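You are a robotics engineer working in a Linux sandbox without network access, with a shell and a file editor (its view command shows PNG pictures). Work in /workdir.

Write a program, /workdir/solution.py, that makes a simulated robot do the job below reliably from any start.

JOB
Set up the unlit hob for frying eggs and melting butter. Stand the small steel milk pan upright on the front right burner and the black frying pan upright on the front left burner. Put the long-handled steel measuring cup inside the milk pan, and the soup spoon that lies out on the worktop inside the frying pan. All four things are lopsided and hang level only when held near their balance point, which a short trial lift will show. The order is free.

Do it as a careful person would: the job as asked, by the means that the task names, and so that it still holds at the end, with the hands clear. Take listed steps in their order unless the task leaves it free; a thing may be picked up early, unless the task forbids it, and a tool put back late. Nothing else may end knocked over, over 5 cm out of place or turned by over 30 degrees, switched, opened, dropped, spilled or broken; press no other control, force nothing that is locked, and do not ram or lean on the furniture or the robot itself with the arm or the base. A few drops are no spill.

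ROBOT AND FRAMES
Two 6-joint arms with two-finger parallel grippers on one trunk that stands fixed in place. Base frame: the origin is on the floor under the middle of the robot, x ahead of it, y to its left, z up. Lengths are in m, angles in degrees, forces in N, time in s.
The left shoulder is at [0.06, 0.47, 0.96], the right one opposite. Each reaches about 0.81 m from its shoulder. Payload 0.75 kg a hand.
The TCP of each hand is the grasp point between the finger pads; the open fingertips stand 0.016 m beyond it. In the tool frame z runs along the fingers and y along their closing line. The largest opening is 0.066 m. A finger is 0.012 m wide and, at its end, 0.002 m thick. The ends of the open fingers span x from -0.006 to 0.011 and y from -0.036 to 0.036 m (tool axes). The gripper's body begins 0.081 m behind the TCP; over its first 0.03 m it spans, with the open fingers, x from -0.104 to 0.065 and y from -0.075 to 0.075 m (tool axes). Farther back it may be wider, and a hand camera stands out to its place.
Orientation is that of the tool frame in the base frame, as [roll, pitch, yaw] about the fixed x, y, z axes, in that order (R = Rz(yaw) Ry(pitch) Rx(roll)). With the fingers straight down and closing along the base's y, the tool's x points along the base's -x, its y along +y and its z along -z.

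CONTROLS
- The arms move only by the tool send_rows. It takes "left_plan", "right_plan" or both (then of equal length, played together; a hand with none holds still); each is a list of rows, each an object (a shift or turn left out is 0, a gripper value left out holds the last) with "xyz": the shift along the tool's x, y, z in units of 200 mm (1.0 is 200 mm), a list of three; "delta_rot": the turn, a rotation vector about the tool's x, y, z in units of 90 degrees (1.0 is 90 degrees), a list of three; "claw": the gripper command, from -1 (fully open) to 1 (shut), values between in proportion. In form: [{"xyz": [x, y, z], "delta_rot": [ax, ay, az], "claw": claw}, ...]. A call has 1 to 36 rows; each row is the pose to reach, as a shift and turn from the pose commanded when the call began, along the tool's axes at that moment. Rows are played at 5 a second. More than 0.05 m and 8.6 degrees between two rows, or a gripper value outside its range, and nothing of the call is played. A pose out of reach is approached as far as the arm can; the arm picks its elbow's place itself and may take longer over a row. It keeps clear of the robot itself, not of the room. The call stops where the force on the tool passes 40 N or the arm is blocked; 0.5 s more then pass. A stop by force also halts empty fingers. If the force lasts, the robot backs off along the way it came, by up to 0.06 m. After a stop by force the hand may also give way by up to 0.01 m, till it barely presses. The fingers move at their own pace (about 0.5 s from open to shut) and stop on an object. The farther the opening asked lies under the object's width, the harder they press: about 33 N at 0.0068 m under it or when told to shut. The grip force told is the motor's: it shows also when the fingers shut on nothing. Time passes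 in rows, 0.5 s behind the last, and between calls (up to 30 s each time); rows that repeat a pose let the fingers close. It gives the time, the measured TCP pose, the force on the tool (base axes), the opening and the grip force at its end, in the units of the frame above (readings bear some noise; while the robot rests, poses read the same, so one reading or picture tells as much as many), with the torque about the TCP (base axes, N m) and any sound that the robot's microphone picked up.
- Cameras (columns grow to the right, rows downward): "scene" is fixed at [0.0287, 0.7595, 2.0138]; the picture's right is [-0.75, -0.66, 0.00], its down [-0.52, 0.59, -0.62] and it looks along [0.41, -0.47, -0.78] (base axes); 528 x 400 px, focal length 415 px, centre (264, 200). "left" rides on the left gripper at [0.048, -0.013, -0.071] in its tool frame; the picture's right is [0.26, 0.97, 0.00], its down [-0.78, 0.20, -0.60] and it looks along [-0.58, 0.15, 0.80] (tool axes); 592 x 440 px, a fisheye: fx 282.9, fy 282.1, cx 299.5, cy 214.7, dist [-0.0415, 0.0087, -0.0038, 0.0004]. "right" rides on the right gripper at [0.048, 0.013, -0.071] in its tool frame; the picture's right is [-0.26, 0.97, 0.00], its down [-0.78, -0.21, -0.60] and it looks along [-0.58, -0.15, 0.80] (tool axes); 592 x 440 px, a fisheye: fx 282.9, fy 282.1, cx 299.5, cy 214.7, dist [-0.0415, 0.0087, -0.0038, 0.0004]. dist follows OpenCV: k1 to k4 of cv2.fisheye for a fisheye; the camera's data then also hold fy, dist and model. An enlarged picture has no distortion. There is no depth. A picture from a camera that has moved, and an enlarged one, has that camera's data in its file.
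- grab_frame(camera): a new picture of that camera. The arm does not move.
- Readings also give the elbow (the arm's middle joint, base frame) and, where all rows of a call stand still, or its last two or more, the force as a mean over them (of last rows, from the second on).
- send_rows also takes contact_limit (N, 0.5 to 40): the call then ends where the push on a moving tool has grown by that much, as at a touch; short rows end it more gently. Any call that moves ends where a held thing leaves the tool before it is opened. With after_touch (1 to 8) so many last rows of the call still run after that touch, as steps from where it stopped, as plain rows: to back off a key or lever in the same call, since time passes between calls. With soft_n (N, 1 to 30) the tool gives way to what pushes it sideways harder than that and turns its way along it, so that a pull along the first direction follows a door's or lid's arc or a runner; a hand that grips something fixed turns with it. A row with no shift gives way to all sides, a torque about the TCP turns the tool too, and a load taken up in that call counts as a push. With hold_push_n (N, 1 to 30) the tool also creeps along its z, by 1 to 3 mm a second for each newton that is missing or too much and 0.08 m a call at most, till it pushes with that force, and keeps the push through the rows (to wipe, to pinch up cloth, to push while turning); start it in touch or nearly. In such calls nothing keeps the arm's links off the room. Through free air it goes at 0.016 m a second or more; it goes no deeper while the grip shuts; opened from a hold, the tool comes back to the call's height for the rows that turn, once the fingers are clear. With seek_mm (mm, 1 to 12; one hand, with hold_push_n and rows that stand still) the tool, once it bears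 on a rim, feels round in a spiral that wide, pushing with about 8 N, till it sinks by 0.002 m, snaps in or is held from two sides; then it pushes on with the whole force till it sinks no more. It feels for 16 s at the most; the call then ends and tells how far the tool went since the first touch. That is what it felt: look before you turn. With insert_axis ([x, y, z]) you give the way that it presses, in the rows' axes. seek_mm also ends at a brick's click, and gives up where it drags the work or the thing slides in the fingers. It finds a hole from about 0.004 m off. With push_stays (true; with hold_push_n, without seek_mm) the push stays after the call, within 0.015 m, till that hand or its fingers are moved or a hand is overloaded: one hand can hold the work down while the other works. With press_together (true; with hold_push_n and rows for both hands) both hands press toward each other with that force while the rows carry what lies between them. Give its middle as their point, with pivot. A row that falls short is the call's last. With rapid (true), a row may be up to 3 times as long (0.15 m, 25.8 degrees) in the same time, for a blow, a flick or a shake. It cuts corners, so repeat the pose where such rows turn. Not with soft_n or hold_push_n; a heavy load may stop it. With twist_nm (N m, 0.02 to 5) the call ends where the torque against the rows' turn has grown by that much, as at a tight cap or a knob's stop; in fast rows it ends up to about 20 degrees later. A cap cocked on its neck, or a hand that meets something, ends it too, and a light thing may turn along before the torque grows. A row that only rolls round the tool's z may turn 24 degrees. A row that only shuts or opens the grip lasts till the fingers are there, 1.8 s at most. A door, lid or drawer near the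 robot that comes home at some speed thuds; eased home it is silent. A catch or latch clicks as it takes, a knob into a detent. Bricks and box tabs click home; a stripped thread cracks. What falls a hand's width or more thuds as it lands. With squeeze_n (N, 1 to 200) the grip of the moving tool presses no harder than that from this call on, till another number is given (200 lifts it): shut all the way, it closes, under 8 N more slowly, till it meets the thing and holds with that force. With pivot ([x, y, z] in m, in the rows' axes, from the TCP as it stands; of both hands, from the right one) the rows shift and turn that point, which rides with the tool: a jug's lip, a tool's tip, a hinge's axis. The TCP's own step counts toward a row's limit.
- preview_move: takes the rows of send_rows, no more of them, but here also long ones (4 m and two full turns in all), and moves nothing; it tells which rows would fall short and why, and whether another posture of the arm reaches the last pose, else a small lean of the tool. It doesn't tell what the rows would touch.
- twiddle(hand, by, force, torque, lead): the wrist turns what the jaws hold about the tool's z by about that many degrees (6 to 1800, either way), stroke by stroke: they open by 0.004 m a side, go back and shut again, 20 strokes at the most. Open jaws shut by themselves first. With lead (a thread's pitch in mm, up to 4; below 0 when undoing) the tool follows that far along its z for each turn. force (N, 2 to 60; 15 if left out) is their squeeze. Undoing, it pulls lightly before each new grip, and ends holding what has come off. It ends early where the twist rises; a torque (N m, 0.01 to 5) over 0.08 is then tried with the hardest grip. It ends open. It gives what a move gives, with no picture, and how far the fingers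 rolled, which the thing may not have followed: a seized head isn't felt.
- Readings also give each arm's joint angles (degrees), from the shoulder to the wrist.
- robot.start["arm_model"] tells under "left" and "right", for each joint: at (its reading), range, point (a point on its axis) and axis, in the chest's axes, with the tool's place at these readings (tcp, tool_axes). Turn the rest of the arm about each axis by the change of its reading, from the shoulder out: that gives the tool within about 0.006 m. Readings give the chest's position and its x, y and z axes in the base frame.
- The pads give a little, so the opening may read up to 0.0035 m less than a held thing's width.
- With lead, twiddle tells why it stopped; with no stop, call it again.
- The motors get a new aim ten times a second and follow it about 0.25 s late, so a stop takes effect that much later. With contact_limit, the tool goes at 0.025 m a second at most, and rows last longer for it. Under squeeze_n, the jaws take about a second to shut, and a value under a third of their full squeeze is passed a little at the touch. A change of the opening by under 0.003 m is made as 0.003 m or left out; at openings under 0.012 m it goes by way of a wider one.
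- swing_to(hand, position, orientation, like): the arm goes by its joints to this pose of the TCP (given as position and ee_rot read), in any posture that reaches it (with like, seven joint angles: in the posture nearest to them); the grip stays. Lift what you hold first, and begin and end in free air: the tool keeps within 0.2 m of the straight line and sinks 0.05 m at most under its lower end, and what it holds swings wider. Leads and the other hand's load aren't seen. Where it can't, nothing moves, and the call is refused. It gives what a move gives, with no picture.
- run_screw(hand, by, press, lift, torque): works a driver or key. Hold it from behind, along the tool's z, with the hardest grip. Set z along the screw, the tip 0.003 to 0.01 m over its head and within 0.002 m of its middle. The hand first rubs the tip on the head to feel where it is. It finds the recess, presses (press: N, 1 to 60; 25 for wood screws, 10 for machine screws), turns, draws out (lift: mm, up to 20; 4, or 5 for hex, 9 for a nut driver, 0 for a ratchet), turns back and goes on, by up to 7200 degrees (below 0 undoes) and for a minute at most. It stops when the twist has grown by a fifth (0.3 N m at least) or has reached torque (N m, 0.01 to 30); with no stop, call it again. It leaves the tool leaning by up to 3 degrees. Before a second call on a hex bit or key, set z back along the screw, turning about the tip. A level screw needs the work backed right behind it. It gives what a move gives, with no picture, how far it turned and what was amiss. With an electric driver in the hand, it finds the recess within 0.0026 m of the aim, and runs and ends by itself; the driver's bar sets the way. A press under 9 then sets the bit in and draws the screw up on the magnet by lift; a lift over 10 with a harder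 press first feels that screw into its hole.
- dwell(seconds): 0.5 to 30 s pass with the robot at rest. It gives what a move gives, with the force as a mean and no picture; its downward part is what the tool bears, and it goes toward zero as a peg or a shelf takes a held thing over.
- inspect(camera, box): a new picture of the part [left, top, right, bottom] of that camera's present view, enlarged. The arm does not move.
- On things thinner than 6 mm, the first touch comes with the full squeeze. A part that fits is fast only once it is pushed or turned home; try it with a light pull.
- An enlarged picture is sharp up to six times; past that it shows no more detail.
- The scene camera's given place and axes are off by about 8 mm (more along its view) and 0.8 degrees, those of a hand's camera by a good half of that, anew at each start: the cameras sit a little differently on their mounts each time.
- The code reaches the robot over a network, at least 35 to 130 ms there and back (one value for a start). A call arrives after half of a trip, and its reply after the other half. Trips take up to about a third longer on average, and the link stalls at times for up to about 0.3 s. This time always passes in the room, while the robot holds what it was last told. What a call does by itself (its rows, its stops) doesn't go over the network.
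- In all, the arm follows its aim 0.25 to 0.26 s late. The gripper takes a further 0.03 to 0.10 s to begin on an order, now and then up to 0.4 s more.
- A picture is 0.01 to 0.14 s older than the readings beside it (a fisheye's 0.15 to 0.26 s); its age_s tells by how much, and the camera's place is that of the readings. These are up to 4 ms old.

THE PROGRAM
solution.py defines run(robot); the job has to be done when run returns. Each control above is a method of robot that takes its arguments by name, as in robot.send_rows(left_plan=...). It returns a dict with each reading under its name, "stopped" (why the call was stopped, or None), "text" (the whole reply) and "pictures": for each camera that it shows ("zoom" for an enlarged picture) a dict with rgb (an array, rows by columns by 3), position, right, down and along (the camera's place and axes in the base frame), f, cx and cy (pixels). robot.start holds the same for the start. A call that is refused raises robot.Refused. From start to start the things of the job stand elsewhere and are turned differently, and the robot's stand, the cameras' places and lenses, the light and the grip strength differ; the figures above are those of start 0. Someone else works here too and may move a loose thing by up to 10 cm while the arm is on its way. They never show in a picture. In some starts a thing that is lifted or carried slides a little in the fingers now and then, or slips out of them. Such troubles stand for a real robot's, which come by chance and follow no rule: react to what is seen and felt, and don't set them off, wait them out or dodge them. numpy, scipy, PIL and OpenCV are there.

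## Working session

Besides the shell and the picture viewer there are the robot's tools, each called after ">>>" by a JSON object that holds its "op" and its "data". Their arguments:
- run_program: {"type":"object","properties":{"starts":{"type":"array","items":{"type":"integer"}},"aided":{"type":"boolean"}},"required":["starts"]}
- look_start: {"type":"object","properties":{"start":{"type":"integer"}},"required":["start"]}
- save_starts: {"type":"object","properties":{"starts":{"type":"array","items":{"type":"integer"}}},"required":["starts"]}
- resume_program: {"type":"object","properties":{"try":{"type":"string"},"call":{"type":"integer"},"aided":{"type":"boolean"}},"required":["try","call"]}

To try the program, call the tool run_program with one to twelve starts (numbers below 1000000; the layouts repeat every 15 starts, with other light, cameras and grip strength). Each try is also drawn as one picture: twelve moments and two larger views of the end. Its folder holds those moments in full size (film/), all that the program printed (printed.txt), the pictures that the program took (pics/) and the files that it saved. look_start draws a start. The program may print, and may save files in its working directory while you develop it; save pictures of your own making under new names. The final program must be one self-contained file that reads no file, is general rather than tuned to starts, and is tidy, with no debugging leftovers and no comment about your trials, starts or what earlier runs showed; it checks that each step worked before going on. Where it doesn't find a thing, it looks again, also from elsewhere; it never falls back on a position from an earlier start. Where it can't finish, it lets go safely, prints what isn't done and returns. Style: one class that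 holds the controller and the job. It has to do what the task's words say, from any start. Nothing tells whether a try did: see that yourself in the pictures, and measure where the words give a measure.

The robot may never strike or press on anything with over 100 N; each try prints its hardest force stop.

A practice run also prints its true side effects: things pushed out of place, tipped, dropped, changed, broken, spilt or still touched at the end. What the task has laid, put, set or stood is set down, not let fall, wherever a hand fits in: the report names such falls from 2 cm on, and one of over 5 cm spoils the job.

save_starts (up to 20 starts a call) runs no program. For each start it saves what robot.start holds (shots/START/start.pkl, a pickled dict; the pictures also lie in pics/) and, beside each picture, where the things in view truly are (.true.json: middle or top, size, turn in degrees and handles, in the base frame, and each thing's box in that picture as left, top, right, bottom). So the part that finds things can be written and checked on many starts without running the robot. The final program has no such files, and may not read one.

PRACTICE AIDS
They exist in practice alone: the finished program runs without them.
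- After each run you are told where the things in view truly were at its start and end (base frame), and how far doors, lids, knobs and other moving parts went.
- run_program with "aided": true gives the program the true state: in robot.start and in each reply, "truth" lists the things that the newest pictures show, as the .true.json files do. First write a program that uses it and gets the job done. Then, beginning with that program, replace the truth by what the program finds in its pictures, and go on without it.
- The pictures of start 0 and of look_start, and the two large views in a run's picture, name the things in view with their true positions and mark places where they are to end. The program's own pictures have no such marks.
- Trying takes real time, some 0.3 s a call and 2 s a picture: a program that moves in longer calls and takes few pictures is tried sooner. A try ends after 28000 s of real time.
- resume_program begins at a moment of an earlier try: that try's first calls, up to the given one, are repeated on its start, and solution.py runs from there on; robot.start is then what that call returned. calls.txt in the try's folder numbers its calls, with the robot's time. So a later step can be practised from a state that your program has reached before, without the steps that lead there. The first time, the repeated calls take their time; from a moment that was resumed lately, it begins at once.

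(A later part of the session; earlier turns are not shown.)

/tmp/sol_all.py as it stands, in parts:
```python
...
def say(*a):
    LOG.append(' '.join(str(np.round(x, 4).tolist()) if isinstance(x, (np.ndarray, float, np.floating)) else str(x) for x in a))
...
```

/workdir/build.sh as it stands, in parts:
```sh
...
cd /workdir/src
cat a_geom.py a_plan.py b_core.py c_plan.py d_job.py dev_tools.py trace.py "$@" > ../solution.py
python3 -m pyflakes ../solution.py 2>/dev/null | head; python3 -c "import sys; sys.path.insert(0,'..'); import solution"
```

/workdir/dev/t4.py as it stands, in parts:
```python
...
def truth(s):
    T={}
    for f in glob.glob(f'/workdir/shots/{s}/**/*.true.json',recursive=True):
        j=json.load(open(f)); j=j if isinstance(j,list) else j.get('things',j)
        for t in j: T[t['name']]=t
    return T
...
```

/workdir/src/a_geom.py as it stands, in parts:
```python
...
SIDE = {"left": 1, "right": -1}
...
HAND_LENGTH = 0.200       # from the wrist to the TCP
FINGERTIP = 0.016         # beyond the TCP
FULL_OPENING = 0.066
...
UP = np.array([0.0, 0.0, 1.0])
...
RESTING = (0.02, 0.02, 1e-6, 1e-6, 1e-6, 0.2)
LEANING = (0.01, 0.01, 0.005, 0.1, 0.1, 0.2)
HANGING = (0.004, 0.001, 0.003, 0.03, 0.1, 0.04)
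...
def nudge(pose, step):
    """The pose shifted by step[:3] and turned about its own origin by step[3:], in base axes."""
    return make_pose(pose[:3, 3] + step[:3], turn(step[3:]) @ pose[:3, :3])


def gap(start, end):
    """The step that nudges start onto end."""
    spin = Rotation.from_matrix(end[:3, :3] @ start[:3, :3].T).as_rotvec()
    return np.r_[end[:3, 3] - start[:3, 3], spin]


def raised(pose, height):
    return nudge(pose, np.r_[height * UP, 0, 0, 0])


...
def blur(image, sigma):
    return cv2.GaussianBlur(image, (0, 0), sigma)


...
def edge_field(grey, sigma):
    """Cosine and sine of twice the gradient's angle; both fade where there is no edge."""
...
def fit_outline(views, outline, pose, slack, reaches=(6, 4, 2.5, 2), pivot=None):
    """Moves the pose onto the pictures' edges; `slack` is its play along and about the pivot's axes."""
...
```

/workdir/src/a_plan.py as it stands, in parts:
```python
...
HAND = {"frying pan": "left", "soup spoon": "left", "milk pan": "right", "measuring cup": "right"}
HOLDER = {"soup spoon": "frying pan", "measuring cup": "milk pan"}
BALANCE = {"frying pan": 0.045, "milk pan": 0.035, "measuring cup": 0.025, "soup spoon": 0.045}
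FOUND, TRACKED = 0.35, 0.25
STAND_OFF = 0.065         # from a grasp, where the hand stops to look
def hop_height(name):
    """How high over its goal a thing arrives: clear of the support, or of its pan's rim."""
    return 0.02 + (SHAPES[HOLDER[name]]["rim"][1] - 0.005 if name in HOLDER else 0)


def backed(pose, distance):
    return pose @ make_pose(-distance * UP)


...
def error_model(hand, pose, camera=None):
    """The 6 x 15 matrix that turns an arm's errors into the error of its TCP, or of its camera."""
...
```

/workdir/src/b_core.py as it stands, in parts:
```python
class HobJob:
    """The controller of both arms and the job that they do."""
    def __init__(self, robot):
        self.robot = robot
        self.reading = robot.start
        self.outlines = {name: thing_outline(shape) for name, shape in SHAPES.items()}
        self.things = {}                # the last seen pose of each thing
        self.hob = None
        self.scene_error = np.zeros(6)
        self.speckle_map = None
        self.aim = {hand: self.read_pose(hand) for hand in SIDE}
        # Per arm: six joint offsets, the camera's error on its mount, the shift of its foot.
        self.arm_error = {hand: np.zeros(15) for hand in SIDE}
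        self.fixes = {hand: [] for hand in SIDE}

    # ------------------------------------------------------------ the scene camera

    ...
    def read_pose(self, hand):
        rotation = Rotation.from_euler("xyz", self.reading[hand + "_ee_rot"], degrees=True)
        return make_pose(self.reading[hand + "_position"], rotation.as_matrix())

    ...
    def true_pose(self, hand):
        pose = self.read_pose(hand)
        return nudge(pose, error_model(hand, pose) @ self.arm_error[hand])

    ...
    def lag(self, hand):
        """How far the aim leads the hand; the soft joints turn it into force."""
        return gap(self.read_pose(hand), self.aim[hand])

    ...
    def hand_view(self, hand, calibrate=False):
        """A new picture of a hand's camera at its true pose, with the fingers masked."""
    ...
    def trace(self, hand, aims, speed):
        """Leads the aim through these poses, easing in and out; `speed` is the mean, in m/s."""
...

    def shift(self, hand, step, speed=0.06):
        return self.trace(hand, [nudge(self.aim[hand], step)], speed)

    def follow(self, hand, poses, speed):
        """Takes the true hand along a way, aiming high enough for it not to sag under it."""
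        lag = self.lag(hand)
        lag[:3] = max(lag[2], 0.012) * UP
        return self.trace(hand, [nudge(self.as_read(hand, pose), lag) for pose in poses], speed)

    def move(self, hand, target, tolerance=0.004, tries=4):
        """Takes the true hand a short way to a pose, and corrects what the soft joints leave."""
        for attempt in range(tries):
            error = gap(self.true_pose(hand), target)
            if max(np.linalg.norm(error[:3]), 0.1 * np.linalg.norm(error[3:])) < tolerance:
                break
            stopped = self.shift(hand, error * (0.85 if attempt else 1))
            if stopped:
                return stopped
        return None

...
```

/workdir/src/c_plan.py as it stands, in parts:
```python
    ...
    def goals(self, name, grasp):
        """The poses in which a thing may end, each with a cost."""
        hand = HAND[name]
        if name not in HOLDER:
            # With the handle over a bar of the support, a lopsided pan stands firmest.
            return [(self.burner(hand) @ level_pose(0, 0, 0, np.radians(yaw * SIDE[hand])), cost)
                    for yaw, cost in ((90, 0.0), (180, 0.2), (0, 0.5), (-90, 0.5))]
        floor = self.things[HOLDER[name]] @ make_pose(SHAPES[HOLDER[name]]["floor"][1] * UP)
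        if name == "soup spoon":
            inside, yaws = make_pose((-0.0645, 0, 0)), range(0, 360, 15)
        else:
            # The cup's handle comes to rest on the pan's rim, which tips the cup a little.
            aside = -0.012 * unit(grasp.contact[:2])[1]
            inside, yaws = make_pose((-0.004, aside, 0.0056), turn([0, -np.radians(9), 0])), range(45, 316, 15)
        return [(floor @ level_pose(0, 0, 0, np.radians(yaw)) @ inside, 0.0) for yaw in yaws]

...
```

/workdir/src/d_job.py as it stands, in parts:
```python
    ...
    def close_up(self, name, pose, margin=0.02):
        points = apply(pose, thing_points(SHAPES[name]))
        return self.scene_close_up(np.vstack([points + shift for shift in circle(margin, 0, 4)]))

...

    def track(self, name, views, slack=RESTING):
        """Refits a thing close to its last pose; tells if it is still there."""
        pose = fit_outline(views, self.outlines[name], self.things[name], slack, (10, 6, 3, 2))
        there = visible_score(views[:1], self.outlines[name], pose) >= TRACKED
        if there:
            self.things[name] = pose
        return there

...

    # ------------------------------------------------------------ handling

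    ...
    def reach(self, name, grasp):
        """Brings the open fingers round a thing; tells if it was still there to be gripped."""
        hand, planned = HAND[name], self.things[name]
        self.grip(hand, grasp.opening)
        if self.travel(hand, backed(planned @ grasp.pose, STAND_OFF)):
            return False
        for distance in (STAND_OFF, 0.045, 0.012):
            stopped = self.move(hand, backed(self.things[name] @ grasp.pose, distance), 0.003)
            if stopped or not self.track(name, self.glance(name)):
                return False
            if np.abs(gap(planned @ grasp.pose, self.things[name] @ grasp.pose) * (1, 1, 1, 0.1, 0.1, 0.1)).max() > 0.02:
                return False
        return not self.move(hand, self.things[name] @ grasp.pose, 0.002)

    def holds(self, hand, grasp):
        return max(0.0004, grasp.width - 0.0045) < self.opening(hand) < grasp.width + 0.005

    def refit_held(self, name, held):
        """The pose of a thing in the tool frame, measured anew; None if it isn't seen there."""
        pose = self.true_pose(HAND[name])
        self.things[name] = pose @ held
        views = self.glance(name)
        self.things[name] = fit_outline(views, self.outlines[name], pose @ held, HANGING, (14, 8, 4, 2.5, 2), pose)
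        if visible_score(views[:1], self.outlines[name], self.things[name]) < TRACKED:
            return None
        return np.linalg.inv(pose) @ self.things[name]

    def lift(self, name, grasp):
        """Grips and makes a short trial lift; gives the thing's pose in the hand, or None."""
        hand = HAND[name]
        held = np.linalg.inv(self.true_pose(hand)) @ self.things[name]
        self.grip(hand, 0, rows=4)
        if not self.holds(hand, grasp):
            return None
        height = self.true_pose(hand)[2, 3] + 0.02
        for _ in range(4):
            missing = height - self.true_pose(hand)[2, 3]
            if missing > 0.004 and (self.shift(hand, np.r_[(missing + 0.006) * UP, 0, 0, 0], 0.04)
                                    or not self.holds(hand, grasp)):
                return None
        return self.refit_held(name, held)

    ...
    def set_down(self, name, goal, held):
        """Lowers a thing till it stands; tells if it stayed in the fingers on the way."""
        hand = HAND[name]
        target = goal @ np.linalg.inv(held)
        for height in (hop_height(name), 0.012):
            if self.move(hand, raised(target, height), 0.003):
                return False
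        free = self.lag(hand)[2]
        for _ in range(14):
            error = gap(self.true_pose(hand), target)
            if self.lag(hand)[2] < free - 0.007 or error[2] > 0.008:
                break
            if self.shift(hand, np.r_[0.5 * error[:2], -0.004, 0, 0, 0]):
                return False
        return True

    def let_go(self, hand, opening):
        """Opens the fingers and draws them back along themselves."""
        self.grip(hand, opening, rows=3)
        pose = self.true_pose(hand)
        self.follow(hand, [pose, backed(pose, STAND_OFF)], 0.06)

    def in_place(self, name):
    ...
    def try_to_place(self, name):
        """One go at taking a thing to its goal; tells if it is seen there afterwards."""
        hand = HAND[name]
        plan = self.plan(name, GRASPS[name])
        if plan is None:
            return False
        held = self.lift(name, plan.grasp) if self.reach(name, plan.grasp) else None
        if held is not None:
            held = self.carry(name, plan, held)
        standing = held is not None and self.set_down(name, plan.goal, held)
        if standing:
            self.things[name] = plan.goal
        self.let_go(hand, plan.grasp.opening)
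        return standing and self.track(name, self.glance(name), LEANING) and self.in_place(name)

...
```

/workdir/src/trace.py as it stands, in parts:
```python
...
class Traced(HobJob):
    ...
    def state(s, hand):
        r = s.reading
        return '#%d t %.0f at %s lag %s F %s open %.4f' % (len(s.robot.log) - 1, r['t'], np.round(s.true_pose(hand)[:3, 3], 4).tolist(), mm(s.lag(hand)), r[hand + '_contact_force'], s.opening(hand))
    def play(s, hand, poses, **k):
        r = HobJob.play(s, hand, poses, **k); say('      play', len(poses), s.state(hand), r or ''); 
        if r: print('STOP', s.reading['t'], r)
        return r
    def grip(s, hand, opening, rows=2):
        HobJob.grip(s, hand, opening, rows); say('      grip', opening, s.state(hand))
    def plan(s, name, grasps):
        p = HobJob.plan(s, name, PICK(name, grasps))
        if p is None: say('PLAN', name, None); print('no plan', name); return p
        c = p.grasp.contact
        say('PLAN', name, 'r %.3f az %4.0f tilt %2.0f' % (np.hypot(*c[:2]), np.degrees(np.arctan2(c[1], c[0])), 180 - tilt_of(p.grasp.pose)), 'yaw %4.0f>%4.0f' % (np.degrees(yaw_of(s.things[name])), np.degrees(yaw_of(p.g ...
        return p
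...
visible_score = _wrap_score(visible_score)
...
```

```bash
cd /workdir/src; python3 - <<'E'
b=open('b_core.py').read()
old=b[b.index('    def move('):b.index('    def grip(')]
new='''    def correct(self, hand, error):
        """Moves the hand by a small step; a joint that turns back is first led through its friction."""
        joints = error_model(hand, self.read_pose(hand))[:, :6]
        lead, wanted = np.linalg.lstsq(joints, np.c_[self.lag(hand), error], rcond=1e-3)[0].T
        self.idle_lead[hand] = np.clip(self.idle_lead[hand], lead - FRICTION, lead + FRICTION)
        extra = (self.idle_lead[hand] + FRICTION * np.sign(wanted) - lead) * (np.abs(wanted) > np.radians(0.2))
        ready = nudge(self.aim[hand], joints @ extra)
        return self.trace(hand, [ready, nudge(ready, error)], 0.06)

    def move(self, hand, target, tolerance=0.003):
        """Takes the true hand a short way to a pose, and corrects what the soft joints leave."""
        for attempt in range(6):
            error = gap(self.true_pose(hand), target)
            if max(np.linalg.norm(error[:3]), 0.1 * np.linalg.norm(error[3:])) < tolerance:
                break
            if self.correct(hand, 0.9 * error):
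                return self.reading["stopped"]
        return None

'''
b=b.replace(old,new)
b=b.replace('''        self.fixes = {hand: [] for hand in SIDE}
''','''        self.fixes = {hand: [] for hand in SIDE}
        self.idle_lead = {hand: np.zeros(6) for hand in SIDE}    # the middle of each joint's friction
''')
old=b[b.index('    def shift('):b.index('    def follow(')]
b=b.replace(old,'')
open('b_core.py','w').write(b)

g=open('a_geom.py').read()
g=g.replace("FINGERTIP = 0.016 ","FRICTION = np.radians([0, 0.7, 0.2, 0, 0, 0])    # the least lead that each joint needs to turn\nFINGERTIP = 0.016 ")
g=g.replace("LEANING = (","RELATIVE = (0.01, 0.01, 0.001, 1e-6, 1e-6, 0.1)\nLEANING = (")
open('a_geom.py','w').write(g)

d=open('d_job.py').read()
old=d[d.index('    def track('):d.index('    # ------------------------------------------------------------ handling')]
new='''    def track(self, name, views, guess, slack):
        """Refits a thing close to a guess of its pose; tells if it is there."""
        pose = fit_outline(views, self.outlines[name], guess, slack, (10, 6, 3, 2))
        there = visible_score(views, self.outlines[name], pose) >= TRACKED
        if there:
            self.things[name] = pose
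        return there

    def glance(self, name):
        """A thing from close by, where edges count as a match over more pixels, and from the scene."""
        view = self.hand_view(HAND[name])
        view.edges = [blur(part, 2.0) for part in edge_field(view.grey, 1.5)]
        return [view] + self.close_up(name, self.things[name])

'''
d=d.replace(old,new)
old=d[d.index('        for distance in (STAND_OFF, 0.045'):d.index('    def holds(')]
new='''        for distances in ((STAND_OFF,), (0.04, 0.012)):
            if any(self.move(hand, backed(self.things[name] @ grasp.pose, distance)) for distance in distances):
                return False
            if not self.track(name, self.glance(name), planned, RELATIVE):
                return False
        return not self.move(hand, self.things[name] @ grasp.pose, 0.002)

'''
d=d.replace(old,new)
old=d[d.index('        self.things[name] = fit_outline(views, self.outlines[name], pose @ held'):d.index('    def lift(')]
d=d.replace(old,'''        return held

''')
d=d.replace('''(self.shift(hand, np.r_[(missing + 0.006) * UP, 0, 0, 0], 0.04)
                                    or not self.holds(hand, grasp))''','''(self.correct(hand, np.r_[missing * UP, 0, 0, 0]) or not self.holds(hand, grasp))''')
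old=d[d.index('        for height in (hop_height(name), 0.012)'):d.index('    def let_go(')]
new='''        if self.move(hand, raised(target, hop_height(name)), 0.004):
            return False
        bottom = raised(target, -0.001 if name in HOLDER else -0.006)
        for _ in range(16):
            error = gap(self.true_pose(hand), bottom)
            if error[2] > -0.0015 or self.lag(hand)[2] < -0.003:
                break
            error[2] = max(error[2], min(0.5 * error[2], -0.005), -0.015)
            if self.correct(hand, error * (0.6, 0.6, 1, 0.5, 0.5, 0.5)):
                return False
        return True

'''
d=d.replace(old,new)
d=d.replace("self.track(name, self.glance(name), LEANING) and self.in_place(name)","self.track(name, self.glance(name), plan.goal, LEANING if name in HOLDER else RESTING) and self.in_place(name)")
open('d_job.py','w').write(d)
c=open('c_plan.py').read()
c=c.replace("((90, 0.0), (180, 0.2), (0, 0.5), (-90, 0.5))","((90, 0.0), (180, 0.1), (0, 0.3), (-90, 0.3))")
open('c_plan.py','w').write(c)
s=open('a_plan.py').read()
s=s.replace("FOUND, TRACKED = 0.35, 0.25","FOUND, TRACKED = 0.42, 0.25")
open('a_plan.py','w').write(s)
t=open('trace.py').read()
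t=t.replace("        r = HobJob.play(s, hand, poses, **k); say(","        r = HobJob.play(s, hand, poses, **k); say(")
t=t.replace('''    def grip(s, hand, opening, rows=2):
''','''    def let_go(s, hand, opening):
        s.robot.inspect(camera='scene', box=[0, 0, 528, 400])
        for n, t in s.robot.truth.items():
            if HAND.get(n) == hand: say('  before opening', n, t['centre'], t['yaw'], 'tilt', t['tilt'], s.state(hand))
        HobJob.let_go(s, hand, opening)
    def grip(s, hand, opening, rows=2):
''')
open('trace.py','w').write(t)
E
../build.sh
```

```text
(no output)
```

>>> {"op": "run_program", "data": {"starts": [2,3,7], "aided": true}}

```text
start 2: the program ran to its end; ended at 225 s after 199 calls; force stops 0; side effects: none; picture: runs/007_start2/film.png
truly, at the start (base frame, m): milk pan middle [0.506, -0.51, 0.959], turned -5.0 degrees; front right burner top [0.585, -0.26, 0.957], turned -90.0 degrees; frying pan middle [0.55, 0.547, 0.948], turned 90.0 degrees; front left burner top [0.585, 0.19, 0.957], turned -90.0 degrees; measuring cup middle [0.468, -0.691, 0.936], turned -145.0 degrees; soup spoon middle [0.351, 0.702, 0.919], turned -72.0 degrees; front left burner knob middle [0.448, 0.097, 0.93], turned to 0.0 degrees (shut 0.0, open 180.0); back left burner knob middle [0.448, 0.031, 0.93], turned to 0.0 degrees (shut 0.0, open 180.0); oven function knob middle [0.316, 0.035, 0.812], turned to -0.0 degrees (shut 0.0, open 180.0); front left burner cap middle [0.585, 0.19, 0.938], turned -90.0 degrees; oven temperature knob middle [0.316, -0.155, 0.812], turned to -0.0 degrees (shut 0.0, open 290.0)
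truly, at the end (base frame, m): milk pan middle [0.585, -0.333, 1.006], turned -87.0 degrees; front right burner top [0.585, -0.26, 0.957], turned -90.0 degrees; frying pan middle [0.582, 0.259, 0.995], turned 82.0 degrees; front left burner top [0.585, 0.19, 0.957], turned -90.0 degrees; measuring cup middle [0.555, -0.273, 1.0], turned -152.0 degrees; soup spoon middle [0.558, 0.183, 0.972], turned -31.0 degrees; oven temperature knob middle [0.316, -0.155, 0.812], turned to -0.0 degrees (shut 0.0, open 290.0); front right burner knob middle [0.448, -0.167, 0.93], turned to 0.0 degrees (shut 0.0, open 180.0); back right burner knob middle [0.448, -0.101, 0.93], turned to 0.0 degrees (shut 0.0, open 180.0); front left burner knob middle [0.448, 0.097, 0.93], turned to 0.0 degrees (shut 0.0, open 180.0); oven function knob middle [0.316, 0.035, 0.812], turned to -0.0 degrees (shut 0.0, open 180.0); middle burner knob middle [0.448, -0.035, 0.93], turned to 0.0 degrees (shut 0.0, open 180.0)
truly, parts that move: front left burner knob turns from 0 (shut) to 180 (open) degrees: 0 at the start, 0 to 0 on the way, 0 at the end; back left burner knob turns from 0 (shut) to 180 (open) degrees: 0 at the start, 0 to 0 on the way, 0 at the end; oven function knob turns from 0 (shut) to 180 (open) degrees: -0 at the start, -0 to -0 on the way, -0 at the end; oven temperature knob turns from 0 (shut) to 290 (open) degrees: -0 at the start, -0 to -0 on the way, -0 at the end; front right burner knob turns from 0 (shut) to 180 (open) degrees: 0 at the start, 0 to 0 on the way, 0 at the end; back right burner knob turns from 0 (shut) to 180 (open) degrees: 0 at the start, 0 to 0 on the way, 0 at the end; middle burner knob turns from 0 (shut) to 180 (open) degrees: 0 at the start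, 0 to 0 on the way, 0 at the end; kettle switch turns from 0 (shut) to 14 (open) degrees: 0 at the start, 0 to 0 on the way, 0 at the end
STOP 172.0 stopped in row 5 (right hand): the held thing left the tool; the commanded pose is now the measured one
fail carry measuring cup [] t 172.0
fail try_to_place measuring cup [] t 175.4

start 3: the program ran to its end; ended at 204 s after 179 calls; force stops 0; side effects: none; picture: runs/007_start3/film.png
truly, at the start (base frame, m): milk pan middle [0.393, -0.528, 0.959], turned -176.0 degrees; front right burner top [0.585, -0.31, 0.957], turned -90.0 degrees; frying pan middle [0.55, 0.497, 0.948], turned 90.0 degrees; front left burner top [0.585, 0.14, 0.957], turned -90.0 degrees; measuring cup middle [0.48, -0.723, 0.936], turned 48.0 degrees; soup spoon middle [0.372, 0.644, 0.919], turned -90.0 degrees; front right burner knob middle [0.448, -0.217, 0.93], turned to 0.0 degrees (shut 0.0, open 180.0); front left burner knob middle [0.448, 0.047, 0.93], turned to 0.0 degrees (shut 0.0, open 180.0); back right burner knob middle [0.448, -0.151, 0.93], turned to 0.0 degrees (shut 0.0, open 180.0); back left burner knob middle [0.448, -0.019, 0.93], turned to 0.0 degrees (shut 0.0, open 180.0); middle burner knob middle [0.448, -0.085, 0.93], turned to 0.0 degrees (shut 0.0, open 180.0); oven temperature knob middle [0.316, -0.205, 0.812], turned to -0.0 degrees (shut 0.0, open 290.0); oven function knob middle [0.316, -0.015, 0.812], turned to -0.0 degrees (shut 0.0, open 180.0); front left burner cap middle [0.585, 0.14, 0.938], turned -90.0 degrees; front right burner cap middle [0.585, -0.31, 0.938], turned -90.0 degrees
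truly, at the end (base frame, m): milk pan middle [0.502, -0.309, 1.006], turned -176.0 degrees; front right burner top [0.585, -0.31, 0.957], turned -90.0 degrees; frying pan middle [0.579, 0.214, 0.995], turned 85.0 degrees; front left burner top [0.585, 0.14, 0.957], turned -90.0 degrees; measuring cup middle [0.597, -0.28, 1.0], turned 59.0 degrees; soup spoon middle [0.566, 0.136, 0.971], turned -36.0 degrees; oven temperature knob middle [0.316, -0.205, 0.812], turned to -0.0 degrees (shut 0.0, open 290.0); front right burner knob middle [0.448, -0.217, 0.93], turned to 0.0 degrees (shut 0.0, open 180.0); back right burner knob middle [0.448, -0.151, 0.93], turned to 0.0 degrees (shut 0.0, open 180.0); middle burner knob middle [0.448, -0.085, 0.93], turned to 0.0 degrees (shut 0.0, open 180.0)
truly, parts that move: front right burner knob turns from 0 (shut) to 180 (open) degrees: 0 at the start, 0 to 0 on the way, 0 at the end; front left burner knob turns from 0 (shut) to 180 (open) degrees: 0 at the start, 0 to 0 on the way, 0 at the end; back right burner knob turns from 0 (shut) to 180 (open) degrees: 0 at the start, 0 to 0 on the way, 0 at the end; back left burner knob turns from 0 (shut) to 180 (open) degrees: 0 at the start, 0 to 0 on the way, 0 at the end; middle burner knob turns from 0 (shut) to 180 (open) degrees: 0 at the start, 0 to 0 on the way, 0 at the end; oven temperature knob turns from 0 (shut) to 290 (open) degrees: -0 at the start, -0 to -0 on the way, -0 at the end; oven function knob turns from 0 (shut) to 180 (open) degrees: -0 at the start, -0 to -0 on the way, -0 at the end; kettle switch turns from 0 (shut) to 14 (open) degrees: 0 at the start, 0 to 0 on the way, 0 at the end

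start 7: the program ran to its end; ended at 222 s after 186 calls; force stops 0; side effects: none; picture: runs/007_start7/film.png
truly, at the start (base frame, m): milk pan middle [0.398, -0.477, 0.959], turned 178.0 degrees; front right burner top [0.585, -0.26, 0.957], turned -90.0 degrees; frying pan middle [0.55, 0.547, 0.948], turned 90.0 degrees; front left burner top [0.585, 0.19, 0.957], turned -90.0 degrees; measuring cup middle [0.471, -0.762, 0.936], turned -47.0 degrees; soup spoon middle [0.348, 0.62, 0.919], turned 85.0 degrees; front left burner knob middle [0.448, 0.097, 0.93], turned to 0.0 degrees (shut 0.0, open 180.0); back left burner knob middle [0.448, 0.031, 0.93], turned to 0.0 degrees (shut 0.0, open 180.0); back right burner knob middle [0.448, -0.101, 0.93], turned to 0.0 degrees (shut 0.0, open 180.0); front right burner knob middle [0.448, -0.167, 0.93], turned to 0.0 degrees (shut 0.0, open 180.0); middle burner knob middle [0.448, -0.035, 0.93], turned to 0.0 degrees (shut 0.0, open 180.0); oven temperature knob middle [0.316, -0.155, 0.812], turned to 0.0 degrees (shut 0.0, open 290.0); oven function knob middle [0.316, 0.035, 0.812], turned to -0.0 degrees (shut 0.0, open 180.0); front left burner cap middle [0.585, 0.19, 0.938], turned -90.0 degrees; front right burner cap middle [0.585, -0.26, 0.938], turned -90.0 degrees
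truly, at the end (base frame, m): milk pan middle [0.505, -0.258, 1.006], turned -178.0 degrees; front right burner top [0.585, -0.26, 0.957], turned -90.0 degrees; frying pan middle [0.58, 0.266, 0.995], turned 89.0 degrees; front left burner top [0.585, 0.19, 0.957], turned -90.0 degrees; measuring cup middle [0.608, -0.248, 0.999], turned 17.0 degrees; soup spoon middle [0.572, 0.194, 0.971], turned -31.0 degrees; oven temperature knob middle [0.316, -0.155, 0.812], turned to 0.0 degrees (shut 0.0, open 290.0); front right burner knob middle [0.448, -0.167, 0.93], turned to 0.0 degrees (shut 0.0, open 180.0); back right burner knob middle [0.448, -0.101, 0.93], turned to 0.0 degrees (shut 0.0, open 180.0); front left burner knob middle [0.448, 0.097, 0.93], turned to 0.0 degrees (shut 0.0, open 180.0); middle burner knob middle [0.448, -0.035, 0.93], turned to 0.0 degrees (shut 0.0, open 180.0)
truly, parts that move: front left burner knob turns from 0 (shut) to 180 (open) degrees: 0 at the start, 0 to 0 on the way, 0 at the end; back left burner knob turns from 0 (shut) to 180 (open) degrees: 0 at the start, 0 to 0 on the way, 0 at the end; back right burner knob turns from 0 (shut) to 180 (open) degrees: 0 at the start, 0 to 0 on the way, 0 at the end; front right burner knob turns from 0 (shut) to 180 (open) degrees: 0 at the start, 0 to 0 on the way, 0 at the end; middle burner knob turns from 0 (shut) to 180 (open) degrees: 0 at the start, 0 to 0 on the way, 0 at the end; oven temperature knob turns from 0 (shut) to 290 (open) degrees: 0 at the start, 0 to 0 on the way, 0 at the end; oven function knob turns from 0 (shut) to 180 (open) degrees: -0 at the start, -0 to -0 on the way, -0 at the end; kettle switch turns from 0 (shut) to 14 (open) degrees: 0 at the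 start, 0 to 0 on the way, 0 at the end
fail track soup spoon [0.0] t 72.7
fail reach soup spoon [] t 72.7
fail try_to_place soup spoon [] t 76.5
```

```bash
cd /workdir; cat > dev/sm.py <<'E'
import sys,re
for run in sys.argv[1:]:
    print('==',run); cur=None
    for l in open(f'/workdir/runs/{run}/say.txt'):
        l=l.rstrip()
        if l.startswith('PLAN'): cur=re.match(r'PLAN (\w+ \w+)',l).group(1); print(l[:100])
        elif '< refit_held' in l or 'FAIL' in l and ('track' in l or 'search' in l) or '< try_to' in l or '< search' in l: print(re.sub(r' cpu.*','',l).replace('refit_held','held').replace(cur or '~','')[:150])
        elif 'before opening' in l and cur in l: print(re.sub(r'\| .*?\]',']',l.replace(cur,''))[:150])
        elif 'stopped' in l or 'Error' in l: print(l[:220])
E
python3 dev/sm.py 007_start2 007_start3 007_start7
```

```text
== 007_start2
  < search frying pan ok [0.63, 0.37] #22 err [1.0, -0.6, -0.0] yaw -0.8 tilt 0.0/0 truth [0.55, 0.547, 0.948, 90.0, 0.91, 0.986]
  < search soup spoon ok [0.74, 0.44] #22 err [-0.1, -0.3, 0.0] yaw 0.2 tilt 0.0/0 truth [0.351, 0.702, 0.919, -72.0, 0.91, 0.928]
PLAN frying pan r 0.112 az   35 tilt 33 yaw   89>  90 cost 1.28 strain 0.00 room 0.010 0.010 h 0.02
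  < held  ok [] #41 err [0.9, 3.8, 1.2] yaw 5.1 tilt 2.3/2 truth [0.546, 0.543, 0.962, 85.0, 0.918, 1.007]
  < held  ok [] #44 err [2.3, 6.7, 4.5] yaw 4.4 tilt 2.8/5 truth [0.577, 0.263, 1.025, 85.0, 0.968, 1.082]
  before opening  [0.581, 0.259, 0.995] 82.0 tilt 4 #53 t 55 at [0.5254, 0.2796, 0.9842] lag [-2.2 -3.2 -6.0 ] F [-5.7, 3.6, 6.3] open 0.0023
  < try_to_place  ok [] #57 err [-7.9, 0.2, 0.0] yaw 6.5 tilt 0.0/0 truth [0.582, 0.259, 0.995, 82.0, 0.957, 1.033]
PLAN soup spoon r 0.050 az    0 tilt 35 yaw  108> 148 cost 0.62 strain 0.29 room 0.016 0.014 h 0.06
  < held  ok [] #72 err [-0.3, -1.6, -2.4] yaw -0.6 tilt 0.2/1 truth [0.35, 0.7, 0.937, -72.0, 0.927, 0.947]
  < held  ok [] #75 err [11.5, -0.2, -2.4] yaw -0.4 tilt 2.7/7 truth [0.56, 0.185, 1.038, -31.0, 1.019, 1.057]
  before opening  [0.558, 0.183, 0.973] -31.0 tilt 3 #82 t 86 at [0.5853, 0.1724, 0.9835] lag [1.8 0.4 0.9 ] F [2.6, -2.3, 7.7] open 0.0044
  < try_to_place  ok [] #86 err [20.2, -3.0, -11.0] yaw -0.8 tilt 1.6/3 truth [0.558, 0.183, 0.972, -31.0, 0.96, 0.985]
  < search milk pan ok [0.53, 0.38] #98 err [0.3, -0.2, -0.0] yaw 0.7 tilt 0.0/0 truth [0.506, -0.51, 0.959, -5.0, 0.91, 1.008]
  < search measuring cup ok [0.57, 0.4] #98 err [-0.5, 1.5, 0.0] yaw 0.5 tilt 0.0/0 truth [0.468, -0.691, 0.936, -145.0, 0.91, 0.962]
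PLAN milk pan r 0.067 az  -50 tilt 15 yaw   -5> -90 cost 0.86 strain 0.34 room 0.014 0.014 h 0.02
  < held  ok [] #121 err [-0.1, 3.3, 3.1] yaw -2.9 tilt 1.7/2 truth [0.505, -0.511, 0.977, -2.0, 0.924, 1.031]
  < held  ok [] #124 err [-1.4, -1.4, 4.5] yaw -2.6 tilt 2.1/3 truth [0.581, -0.334, 1.037, -87.0, 0.981, 1.094]
  before opening  [0.585, -0.333, 1.006] -87.0 tilt 0 #130 t 148 at [0.539, -0.3054, 1.0053] lag [-3.2 -2.8 -3.5 ] F [20.1, 9.6, 18.7] open 0.0034
  < try_to_place  ok [] #134 err [-6.6, 1.0, 0.0] yaw -4.7 tilt 0.0/0 truth [0.585, -0.333, 1.006, -87.0, 0.957, 1.055]
PLAN measuring cup r 0.105 az    0 tilt 35 yaw -145>-152 cost 1.44 strain 0.00 room 0.012 0.012 h 0.
  < held  ok [] #152 err [4.6, 5.4, 13.5] yaw -0.5 tilt 0.6/4 truth [0.465, -0.696, 0.941, -141.0, 0.909, 0.973]
      play 30 #153 t 172 at [0.4233, -0.7286, 1.0052] lag [0.0 0.0 0.0 | 0.0 0.0 0.0] F [-4.6, 7.8, -2.9] open 0.0000 stopped in row 5 (right hand): the held thing left the tool; the commanded pose is now the measured on
  before opening  [0.457, -0.686, 0.936] -155.0 tilt 0 #154 t 172 at [0.4233, -0.7286, 1.0052] lag [0.0 0.0 0.0 ] F [-4.6, 7.8, -2.9] open 0.0000
  < try_to_place  FAIL [] #156 err [12.6, -4.7, 18.5] yaw 13.5 tilt 0.6/0 truth [0.457, -0.686, 0.936, -155.0, 0.91, 0.962]
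  < search  ok [0.7, 0.27] #162 err [-1.0, 1.5, 0.0] yaw -0.2 tilt 0.0/0 truth [0.457, -0.686, 0.936, -155.0, 0.91, 0.962]
PLAN measuring cup r 0.105 az    0 tilt 35 yaw -155>-152 cost 1.42 strain 0.00 room 0.012 0.012 h 0.
  < held  ok [] #179 err [-0.8, 1.4, 1.0] yaw 1.2 tilt 1.2/1 truth [0.455, -0.682, 0.955, -157.0, 0.928, 0.982]
  < held  ok [] #182 err [2.2, 2.4, 4.5] yaw 0.6 tilt 9.6/13 truth [0.551, -0.279, 1.089, -153.0, 1.043, 1.134]
  before opening  [0.555, -0.273, 1.005] -152.0 tilt 0 #193 t 218 at [0.5006, -0.3068, 1.0379] lag [0.2 1.3 -1.6 ] F [-6.8, -2.3, -0.4] open 0.0190
  < try_to_place  ok [] #197 err [-2.6, 3.3, 2.8] yaw 0.5 tilt 8.3/9 truth [0.555, -0.273, 1.0, -152.0, 0.96, 1.039]
== 007_start3
  < search frying pan ok [0.61, 0.38] #22 err [-0.3, -0.1, -0.0] yaw 0.2 tilt 0.0/0 truth [0.55, 0.497, 0.948, 90.0, 0.91, 0.986]
  < search soup spoon ok [0.72, 0.45] #22 err [0.2, -0.2, 0.0] yaw 0.1 tilt 0.0/0 truth [0.372, 0.644, 0.919, -90.0, 0.91, 0.928]
PLAN frying pan r 0.112 az   35 tilt 33 yaw   90>  90 cost 1.28 strain 0.00 room 0.010 0.010 h 0.02
  < held  ok [] #41 err [1.7, 2.2, -4.6] yaw 4.9 tilt 2.8/2 truth [0.546, 0.491, 0.964, 85.0, 0.922, 1.007]
  < held  ok [] #44 err [6.1, 3.4, -5.7] yaw 4.7 tilt 2.7/3 truth [0.574, 0.218, 1.031, 85.0, 0.98, 1.083]
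  before opening  [0.579, 0.214, 0.995] 85.0 tilt 0 #50 t 56 at [0.5096, 0.2333, 0.9796] lag [4.3 -2.6 10.6 ] F [-3.6, 2.0, 2.2] open 0.0030
  < try_to_place  ok [] #54 err [-0.1, -0.8, -0.0] yaw 0.7 tilt 0.0/0 truth [0.579, 0.214, 0.995, 85.0, 0.957, 1.033]
PLAN soup spoon r 0.050 az    0 tilt 35 yaw   90> 145 cost 0.82 strain 0.43 room 0.016 0.014 h 0.06
  < held  ok [] #73 err [-0.4, -3.9, -4.1] yaw 1.8 tilt 0.5/7 truth [0.375, 0.646, 0.936, -92.0, 0.924, 0.948]
  < held  ok [] #76 err [6.9, 1.3, -6.4] yaw 1.7 tilt 2.6/5 truth [0.566, 0.137, 1.039, -36.0, 1.026, 1.051]
  before opening  [0.566, 0.135, 0.975] -36.0 tilt 8 #84 t 93 at [0.572, 0.1293, 0.9845] lag [-2.1 -1.2 24.7 ] F [16.9, -9.9, 3.5] open 0.0046
  < try_to_place  ok [] #88 err [4.9, 3.8, 5.6] yaw -0.3 tilt 10.7/13 truth [0.566, 0.136, 0.971, -36.0, 0.956, 0.986]
  < search milk pan ok [0.74, 0.38] #100 err [0.0, -1.0, -0.0] yaw 0.3 tilt 0.0/0 truth [0.393, -0.528, 0.959, -176.0, 0.91, 1.008]
  < search measuring cup ok [0.73, 0.41] #100 err [0.6, -0.4, -0.0] yaw 0.5 tilt 0.0/0 truth [0.48, -0.723, 0.936, 48.0, 0.91, 0.962]
PLAN milk pan r 0.067 az   45 tilt  0 yaw -176> 180 cost 0.49 strain 0.24 room 0.015 0.015 h 0.02
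  < held  ok [] #121 err [6.2, 3.7, -1.1] yaw -3.6 tilt 1.7/2 truth [0.385, -0.534, 0.981, -172.0, 0.927, 1.035]
  < held  ok [] #124 err [6.8, 3.4, -1.3] yaw -3.7 tilt 2.2/2 truth [0.502, -0.312, 1.038, -176.0, 0.983, 1.094]
  before opening  [0.502, -0.31, 1.006] -177.0 tilt 1 #133 t 154 at [0.5243, -0.3603, 1.0026] lag [-0.2 1.0 -4.3 ] F [13.5, 3.4, 21.0] open 0.0038
  < try_to_place  ok [] #137 err [-0.0, 0.2, -0.0] yaw 0.4 tilt 0.0/0 truth [0.502, -0.309, 1.006, -177.0, 0.957, 1.055]
PLAN measuring cup r 0.038 az   50 tilt 15 yaw   48>  63 cost 1.54 strain 0.39 room 0.013 0.005 h 0.
  < held  ok [] #157 err [-0.0, 0.5, -0.0] yaw 4.1 tilt 0.3/2 truth [0.481, -0.724, 0.957, 45.0, 0.928, 0.986]
  < held  ok [] #160 err [2.3, 0.4, -1.8] yaw 4.2 tilt 7.9/10 truth [0.6, -0.285, 1.101, 59.0, 1.061, 1.14]
  before opening  [0.597, -0.281, 1.0] 59.0 tilt 9 #173 t 196 at [0.5501, -0.2895, 1.0128] lag [1.8 -0.3 0.3 ] F [-19.1, -7.0, -1.9] open 0.0034
  < try_to_place  ok [] #177 err [1.3, -1.1, -1.2] yaw 0.7 tilt 8.2/9 truth [0.597, -0.28, 1.0, 59.0, 0.96, 1.039]
== 007_start7
  < search frying pan ok [0.65, 0.36] #22 err [-0.1, -0.4, -0.0] yaw 0.0 tilt 0.0/0 truth [0.55, 0.547, 0.948, 90.0, 0.91, 0.986]
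  < search soup spoon ok [0.73, 0.4] #22 err [0.5, -0.9, -0.0] yaw 0.4 tilt 0.0/0 truth [0.348, 0.62, 0.919, 85.0, 0.91, 0.928]
PLAN frying pan r 0.112 az   35 tilt 33 yaw   90>  90 cost 1.28 strain 0.00 room 0.010 0.010 h 0.02
  < held  ok [] #42 err [2.6, 0.7, 1.1] yaw 1.9 tilt 2.2/3 truth [0.545, 0.545, 0.96, 87.0, 0.913, 1.008]
  < held  ok [] #45 err [4.3, 2.8, 7.0] yaw 1.1 tilt 2.5/5 truth [0.576, 0.268, 1.02, 89.0, 0.962, 1.077]
  before opening  [0.58, 0.266, 0.995] 90.0 tilt 4 #52 t 57 at [0.5247, 0.2791, 0.9851] lag [-0.2 -1.9 -4.7 ] F [-2.6, 3.6, 11.4] open 0.0029
  < try_to_place  ok [] #56 err [0.4, 0.9, 0.0] yaw 0.2 tilt 0.0/0 truth [0.58, 0.266, 0.995, 89.0, 0.957, 1.033]
PLAN soup spoon r 0.050 az    0 tilt 35 yaw  -94> 149 cost 0.85 strain 0.33 room 0.016 0.014 h 0.06
  < track  FAIL [0.0] #68 err [4.0, -57.0, 5.9] yaw -1.0 tilt 0.0/0 truth [0.341, 0.678, 0.919, 85.0, 0.91, 0.928]
  before opening  [0.341, 0.678, 0.919] 85.0 tilt 0 #69 t 73 at [0.3495, 0.6187, 0.9476] lag [3.5 1.2 5.4 ] F [-10.3, -3.5, 0.2] open 0.0378
  < try_to_place  FAIL [] #71 err [4.0, -57.0, 5.9] yaw -1.0 tilt 0.0/0 truth [0.341, 0.678, 0.919, 85.0, 0.91, 0.928]
  < search  ok [0.72, 0.32] #77 err [0.5, -1.0, -0.0] yaw 0.1 tilt 0.0/0 truth [0.341, 0.678, 0.919, 85.0, 0.91, 0.928]
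PLAN soup spoon r 0.050 az    0 tilt 35 yaw  -95> 149 cost 0.85 strain 0.33 room 0.016 0.014 h 0.06
  < held  ok [] #92 err [0.2, -0.5, -2.3] yaw 1.1 tilt 0.3/4 truth [0.34, 0.679, 0.936, 82.0, 0.924, 0.947]
  < held  ok [] #95 err [6.2, -2.0, -3.8] yaw 0.5 tilt 1.8/1 truth [0.573, 0.194, 1.036, -31.0, 1.025, 1.047]
  before opening  [0.572, 0.194, 0.972] -31.0 tilt 2 #102 t 115 at [0.5929, 0.1825, 0.9826] lag [1.3 -2.0 2.1 ] F [2.0, -1.2, 6.4] open 0.0049
  < try_to_place  ok [] #106 err [8.5, -0.3, -10.7] yaw -0.4 tilt 5.4/0 truth [0.572, 0.194, 0.971, -31.0, 0.961, 0.98]
  < search milk pan ok [0.71, 0.35] #118 err [0.2, 0.6, -0.0] yaw 0.2 tilt 0.0/0 truth [0.398, -0.477, 0.959, 178.0, 0.91, 1.008]
  < search measuring cup ok [0.7, 0.4] #118 err [0.1, 1.1, -0.0] yaw -0.3 tilt 0.0/0 truth [0.471, -0.762, 0.936, -47.0, 0.91, 0.962]
PLAN milk pan r 0.067 az   45 tilt 15 yaw  178>-180 cost 0.72 strain 0.34 room 0.014 0.014 h 0.02
  < held  ok [] #134 err [5.4, 2.9, -1.9] yaw -1.7 tilt 1.2/3 truth [0.394, -0.48, 0.979, 180.0, 0.923, 1.036]
  < held  ok [] #137 err [5.6, 2.0, -1.4] yaw -1.8 tilt 1.8/2 truth [0.503, -0.26, 1.035, -178.0, 0.982, 1.087]
  before opening  [0.504, -0.259, 1.006] -178.0 tilt 1 #144 t 170 at [0.5453, -0.3119, 1.002] lag [-3.7 -1.5 -5.3 ] F [2.7, 1.6, 11.2] open 0.0040
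  < try_to_place  ok [] #148 err [0.2, 1.2, 0.0] yaw 0.5 tilt 0.0/0 truth [0.505, -0.258, 1.006, -179.0, 0.957, 1.055]
PLAN measuring cup r 0.057 az    0 tilt 35 yaw  -47>  17 cost 2.32 strain 0.39 room 0.008 0.008 h 0.
  < held  ok [] #165 err [1.2, -2.1, -1.3] yaw -0.3 tilt 0.8/1 truth [0.474, -0.764, 0.959, -47.0, 0.932, 0.986]
  < held  ok [] #168 err [-0.1, -2.0, 2.6] yaw -1.1 tilt 10.5/18 truth [0.615, -0.248, 1.099, 18.0, 1.048, 1.15]
  before opening  [0.61, -0.247, 1.0] 17.0 tilt 9 #180 t 212 at [0.6253, -0.252, 1.0318] lag [-1.5 0.6 -5.2 ] F [-7.2, -2.7, 6.0] open 0.0165
  < try_to_place  ok [] #184 err [2.1, 0.3, 1.5] yaw -0.0 tilt 8.1/9 truth [0.608, -0.248, 0.999, 17.0, 0.961, 1.038]
```

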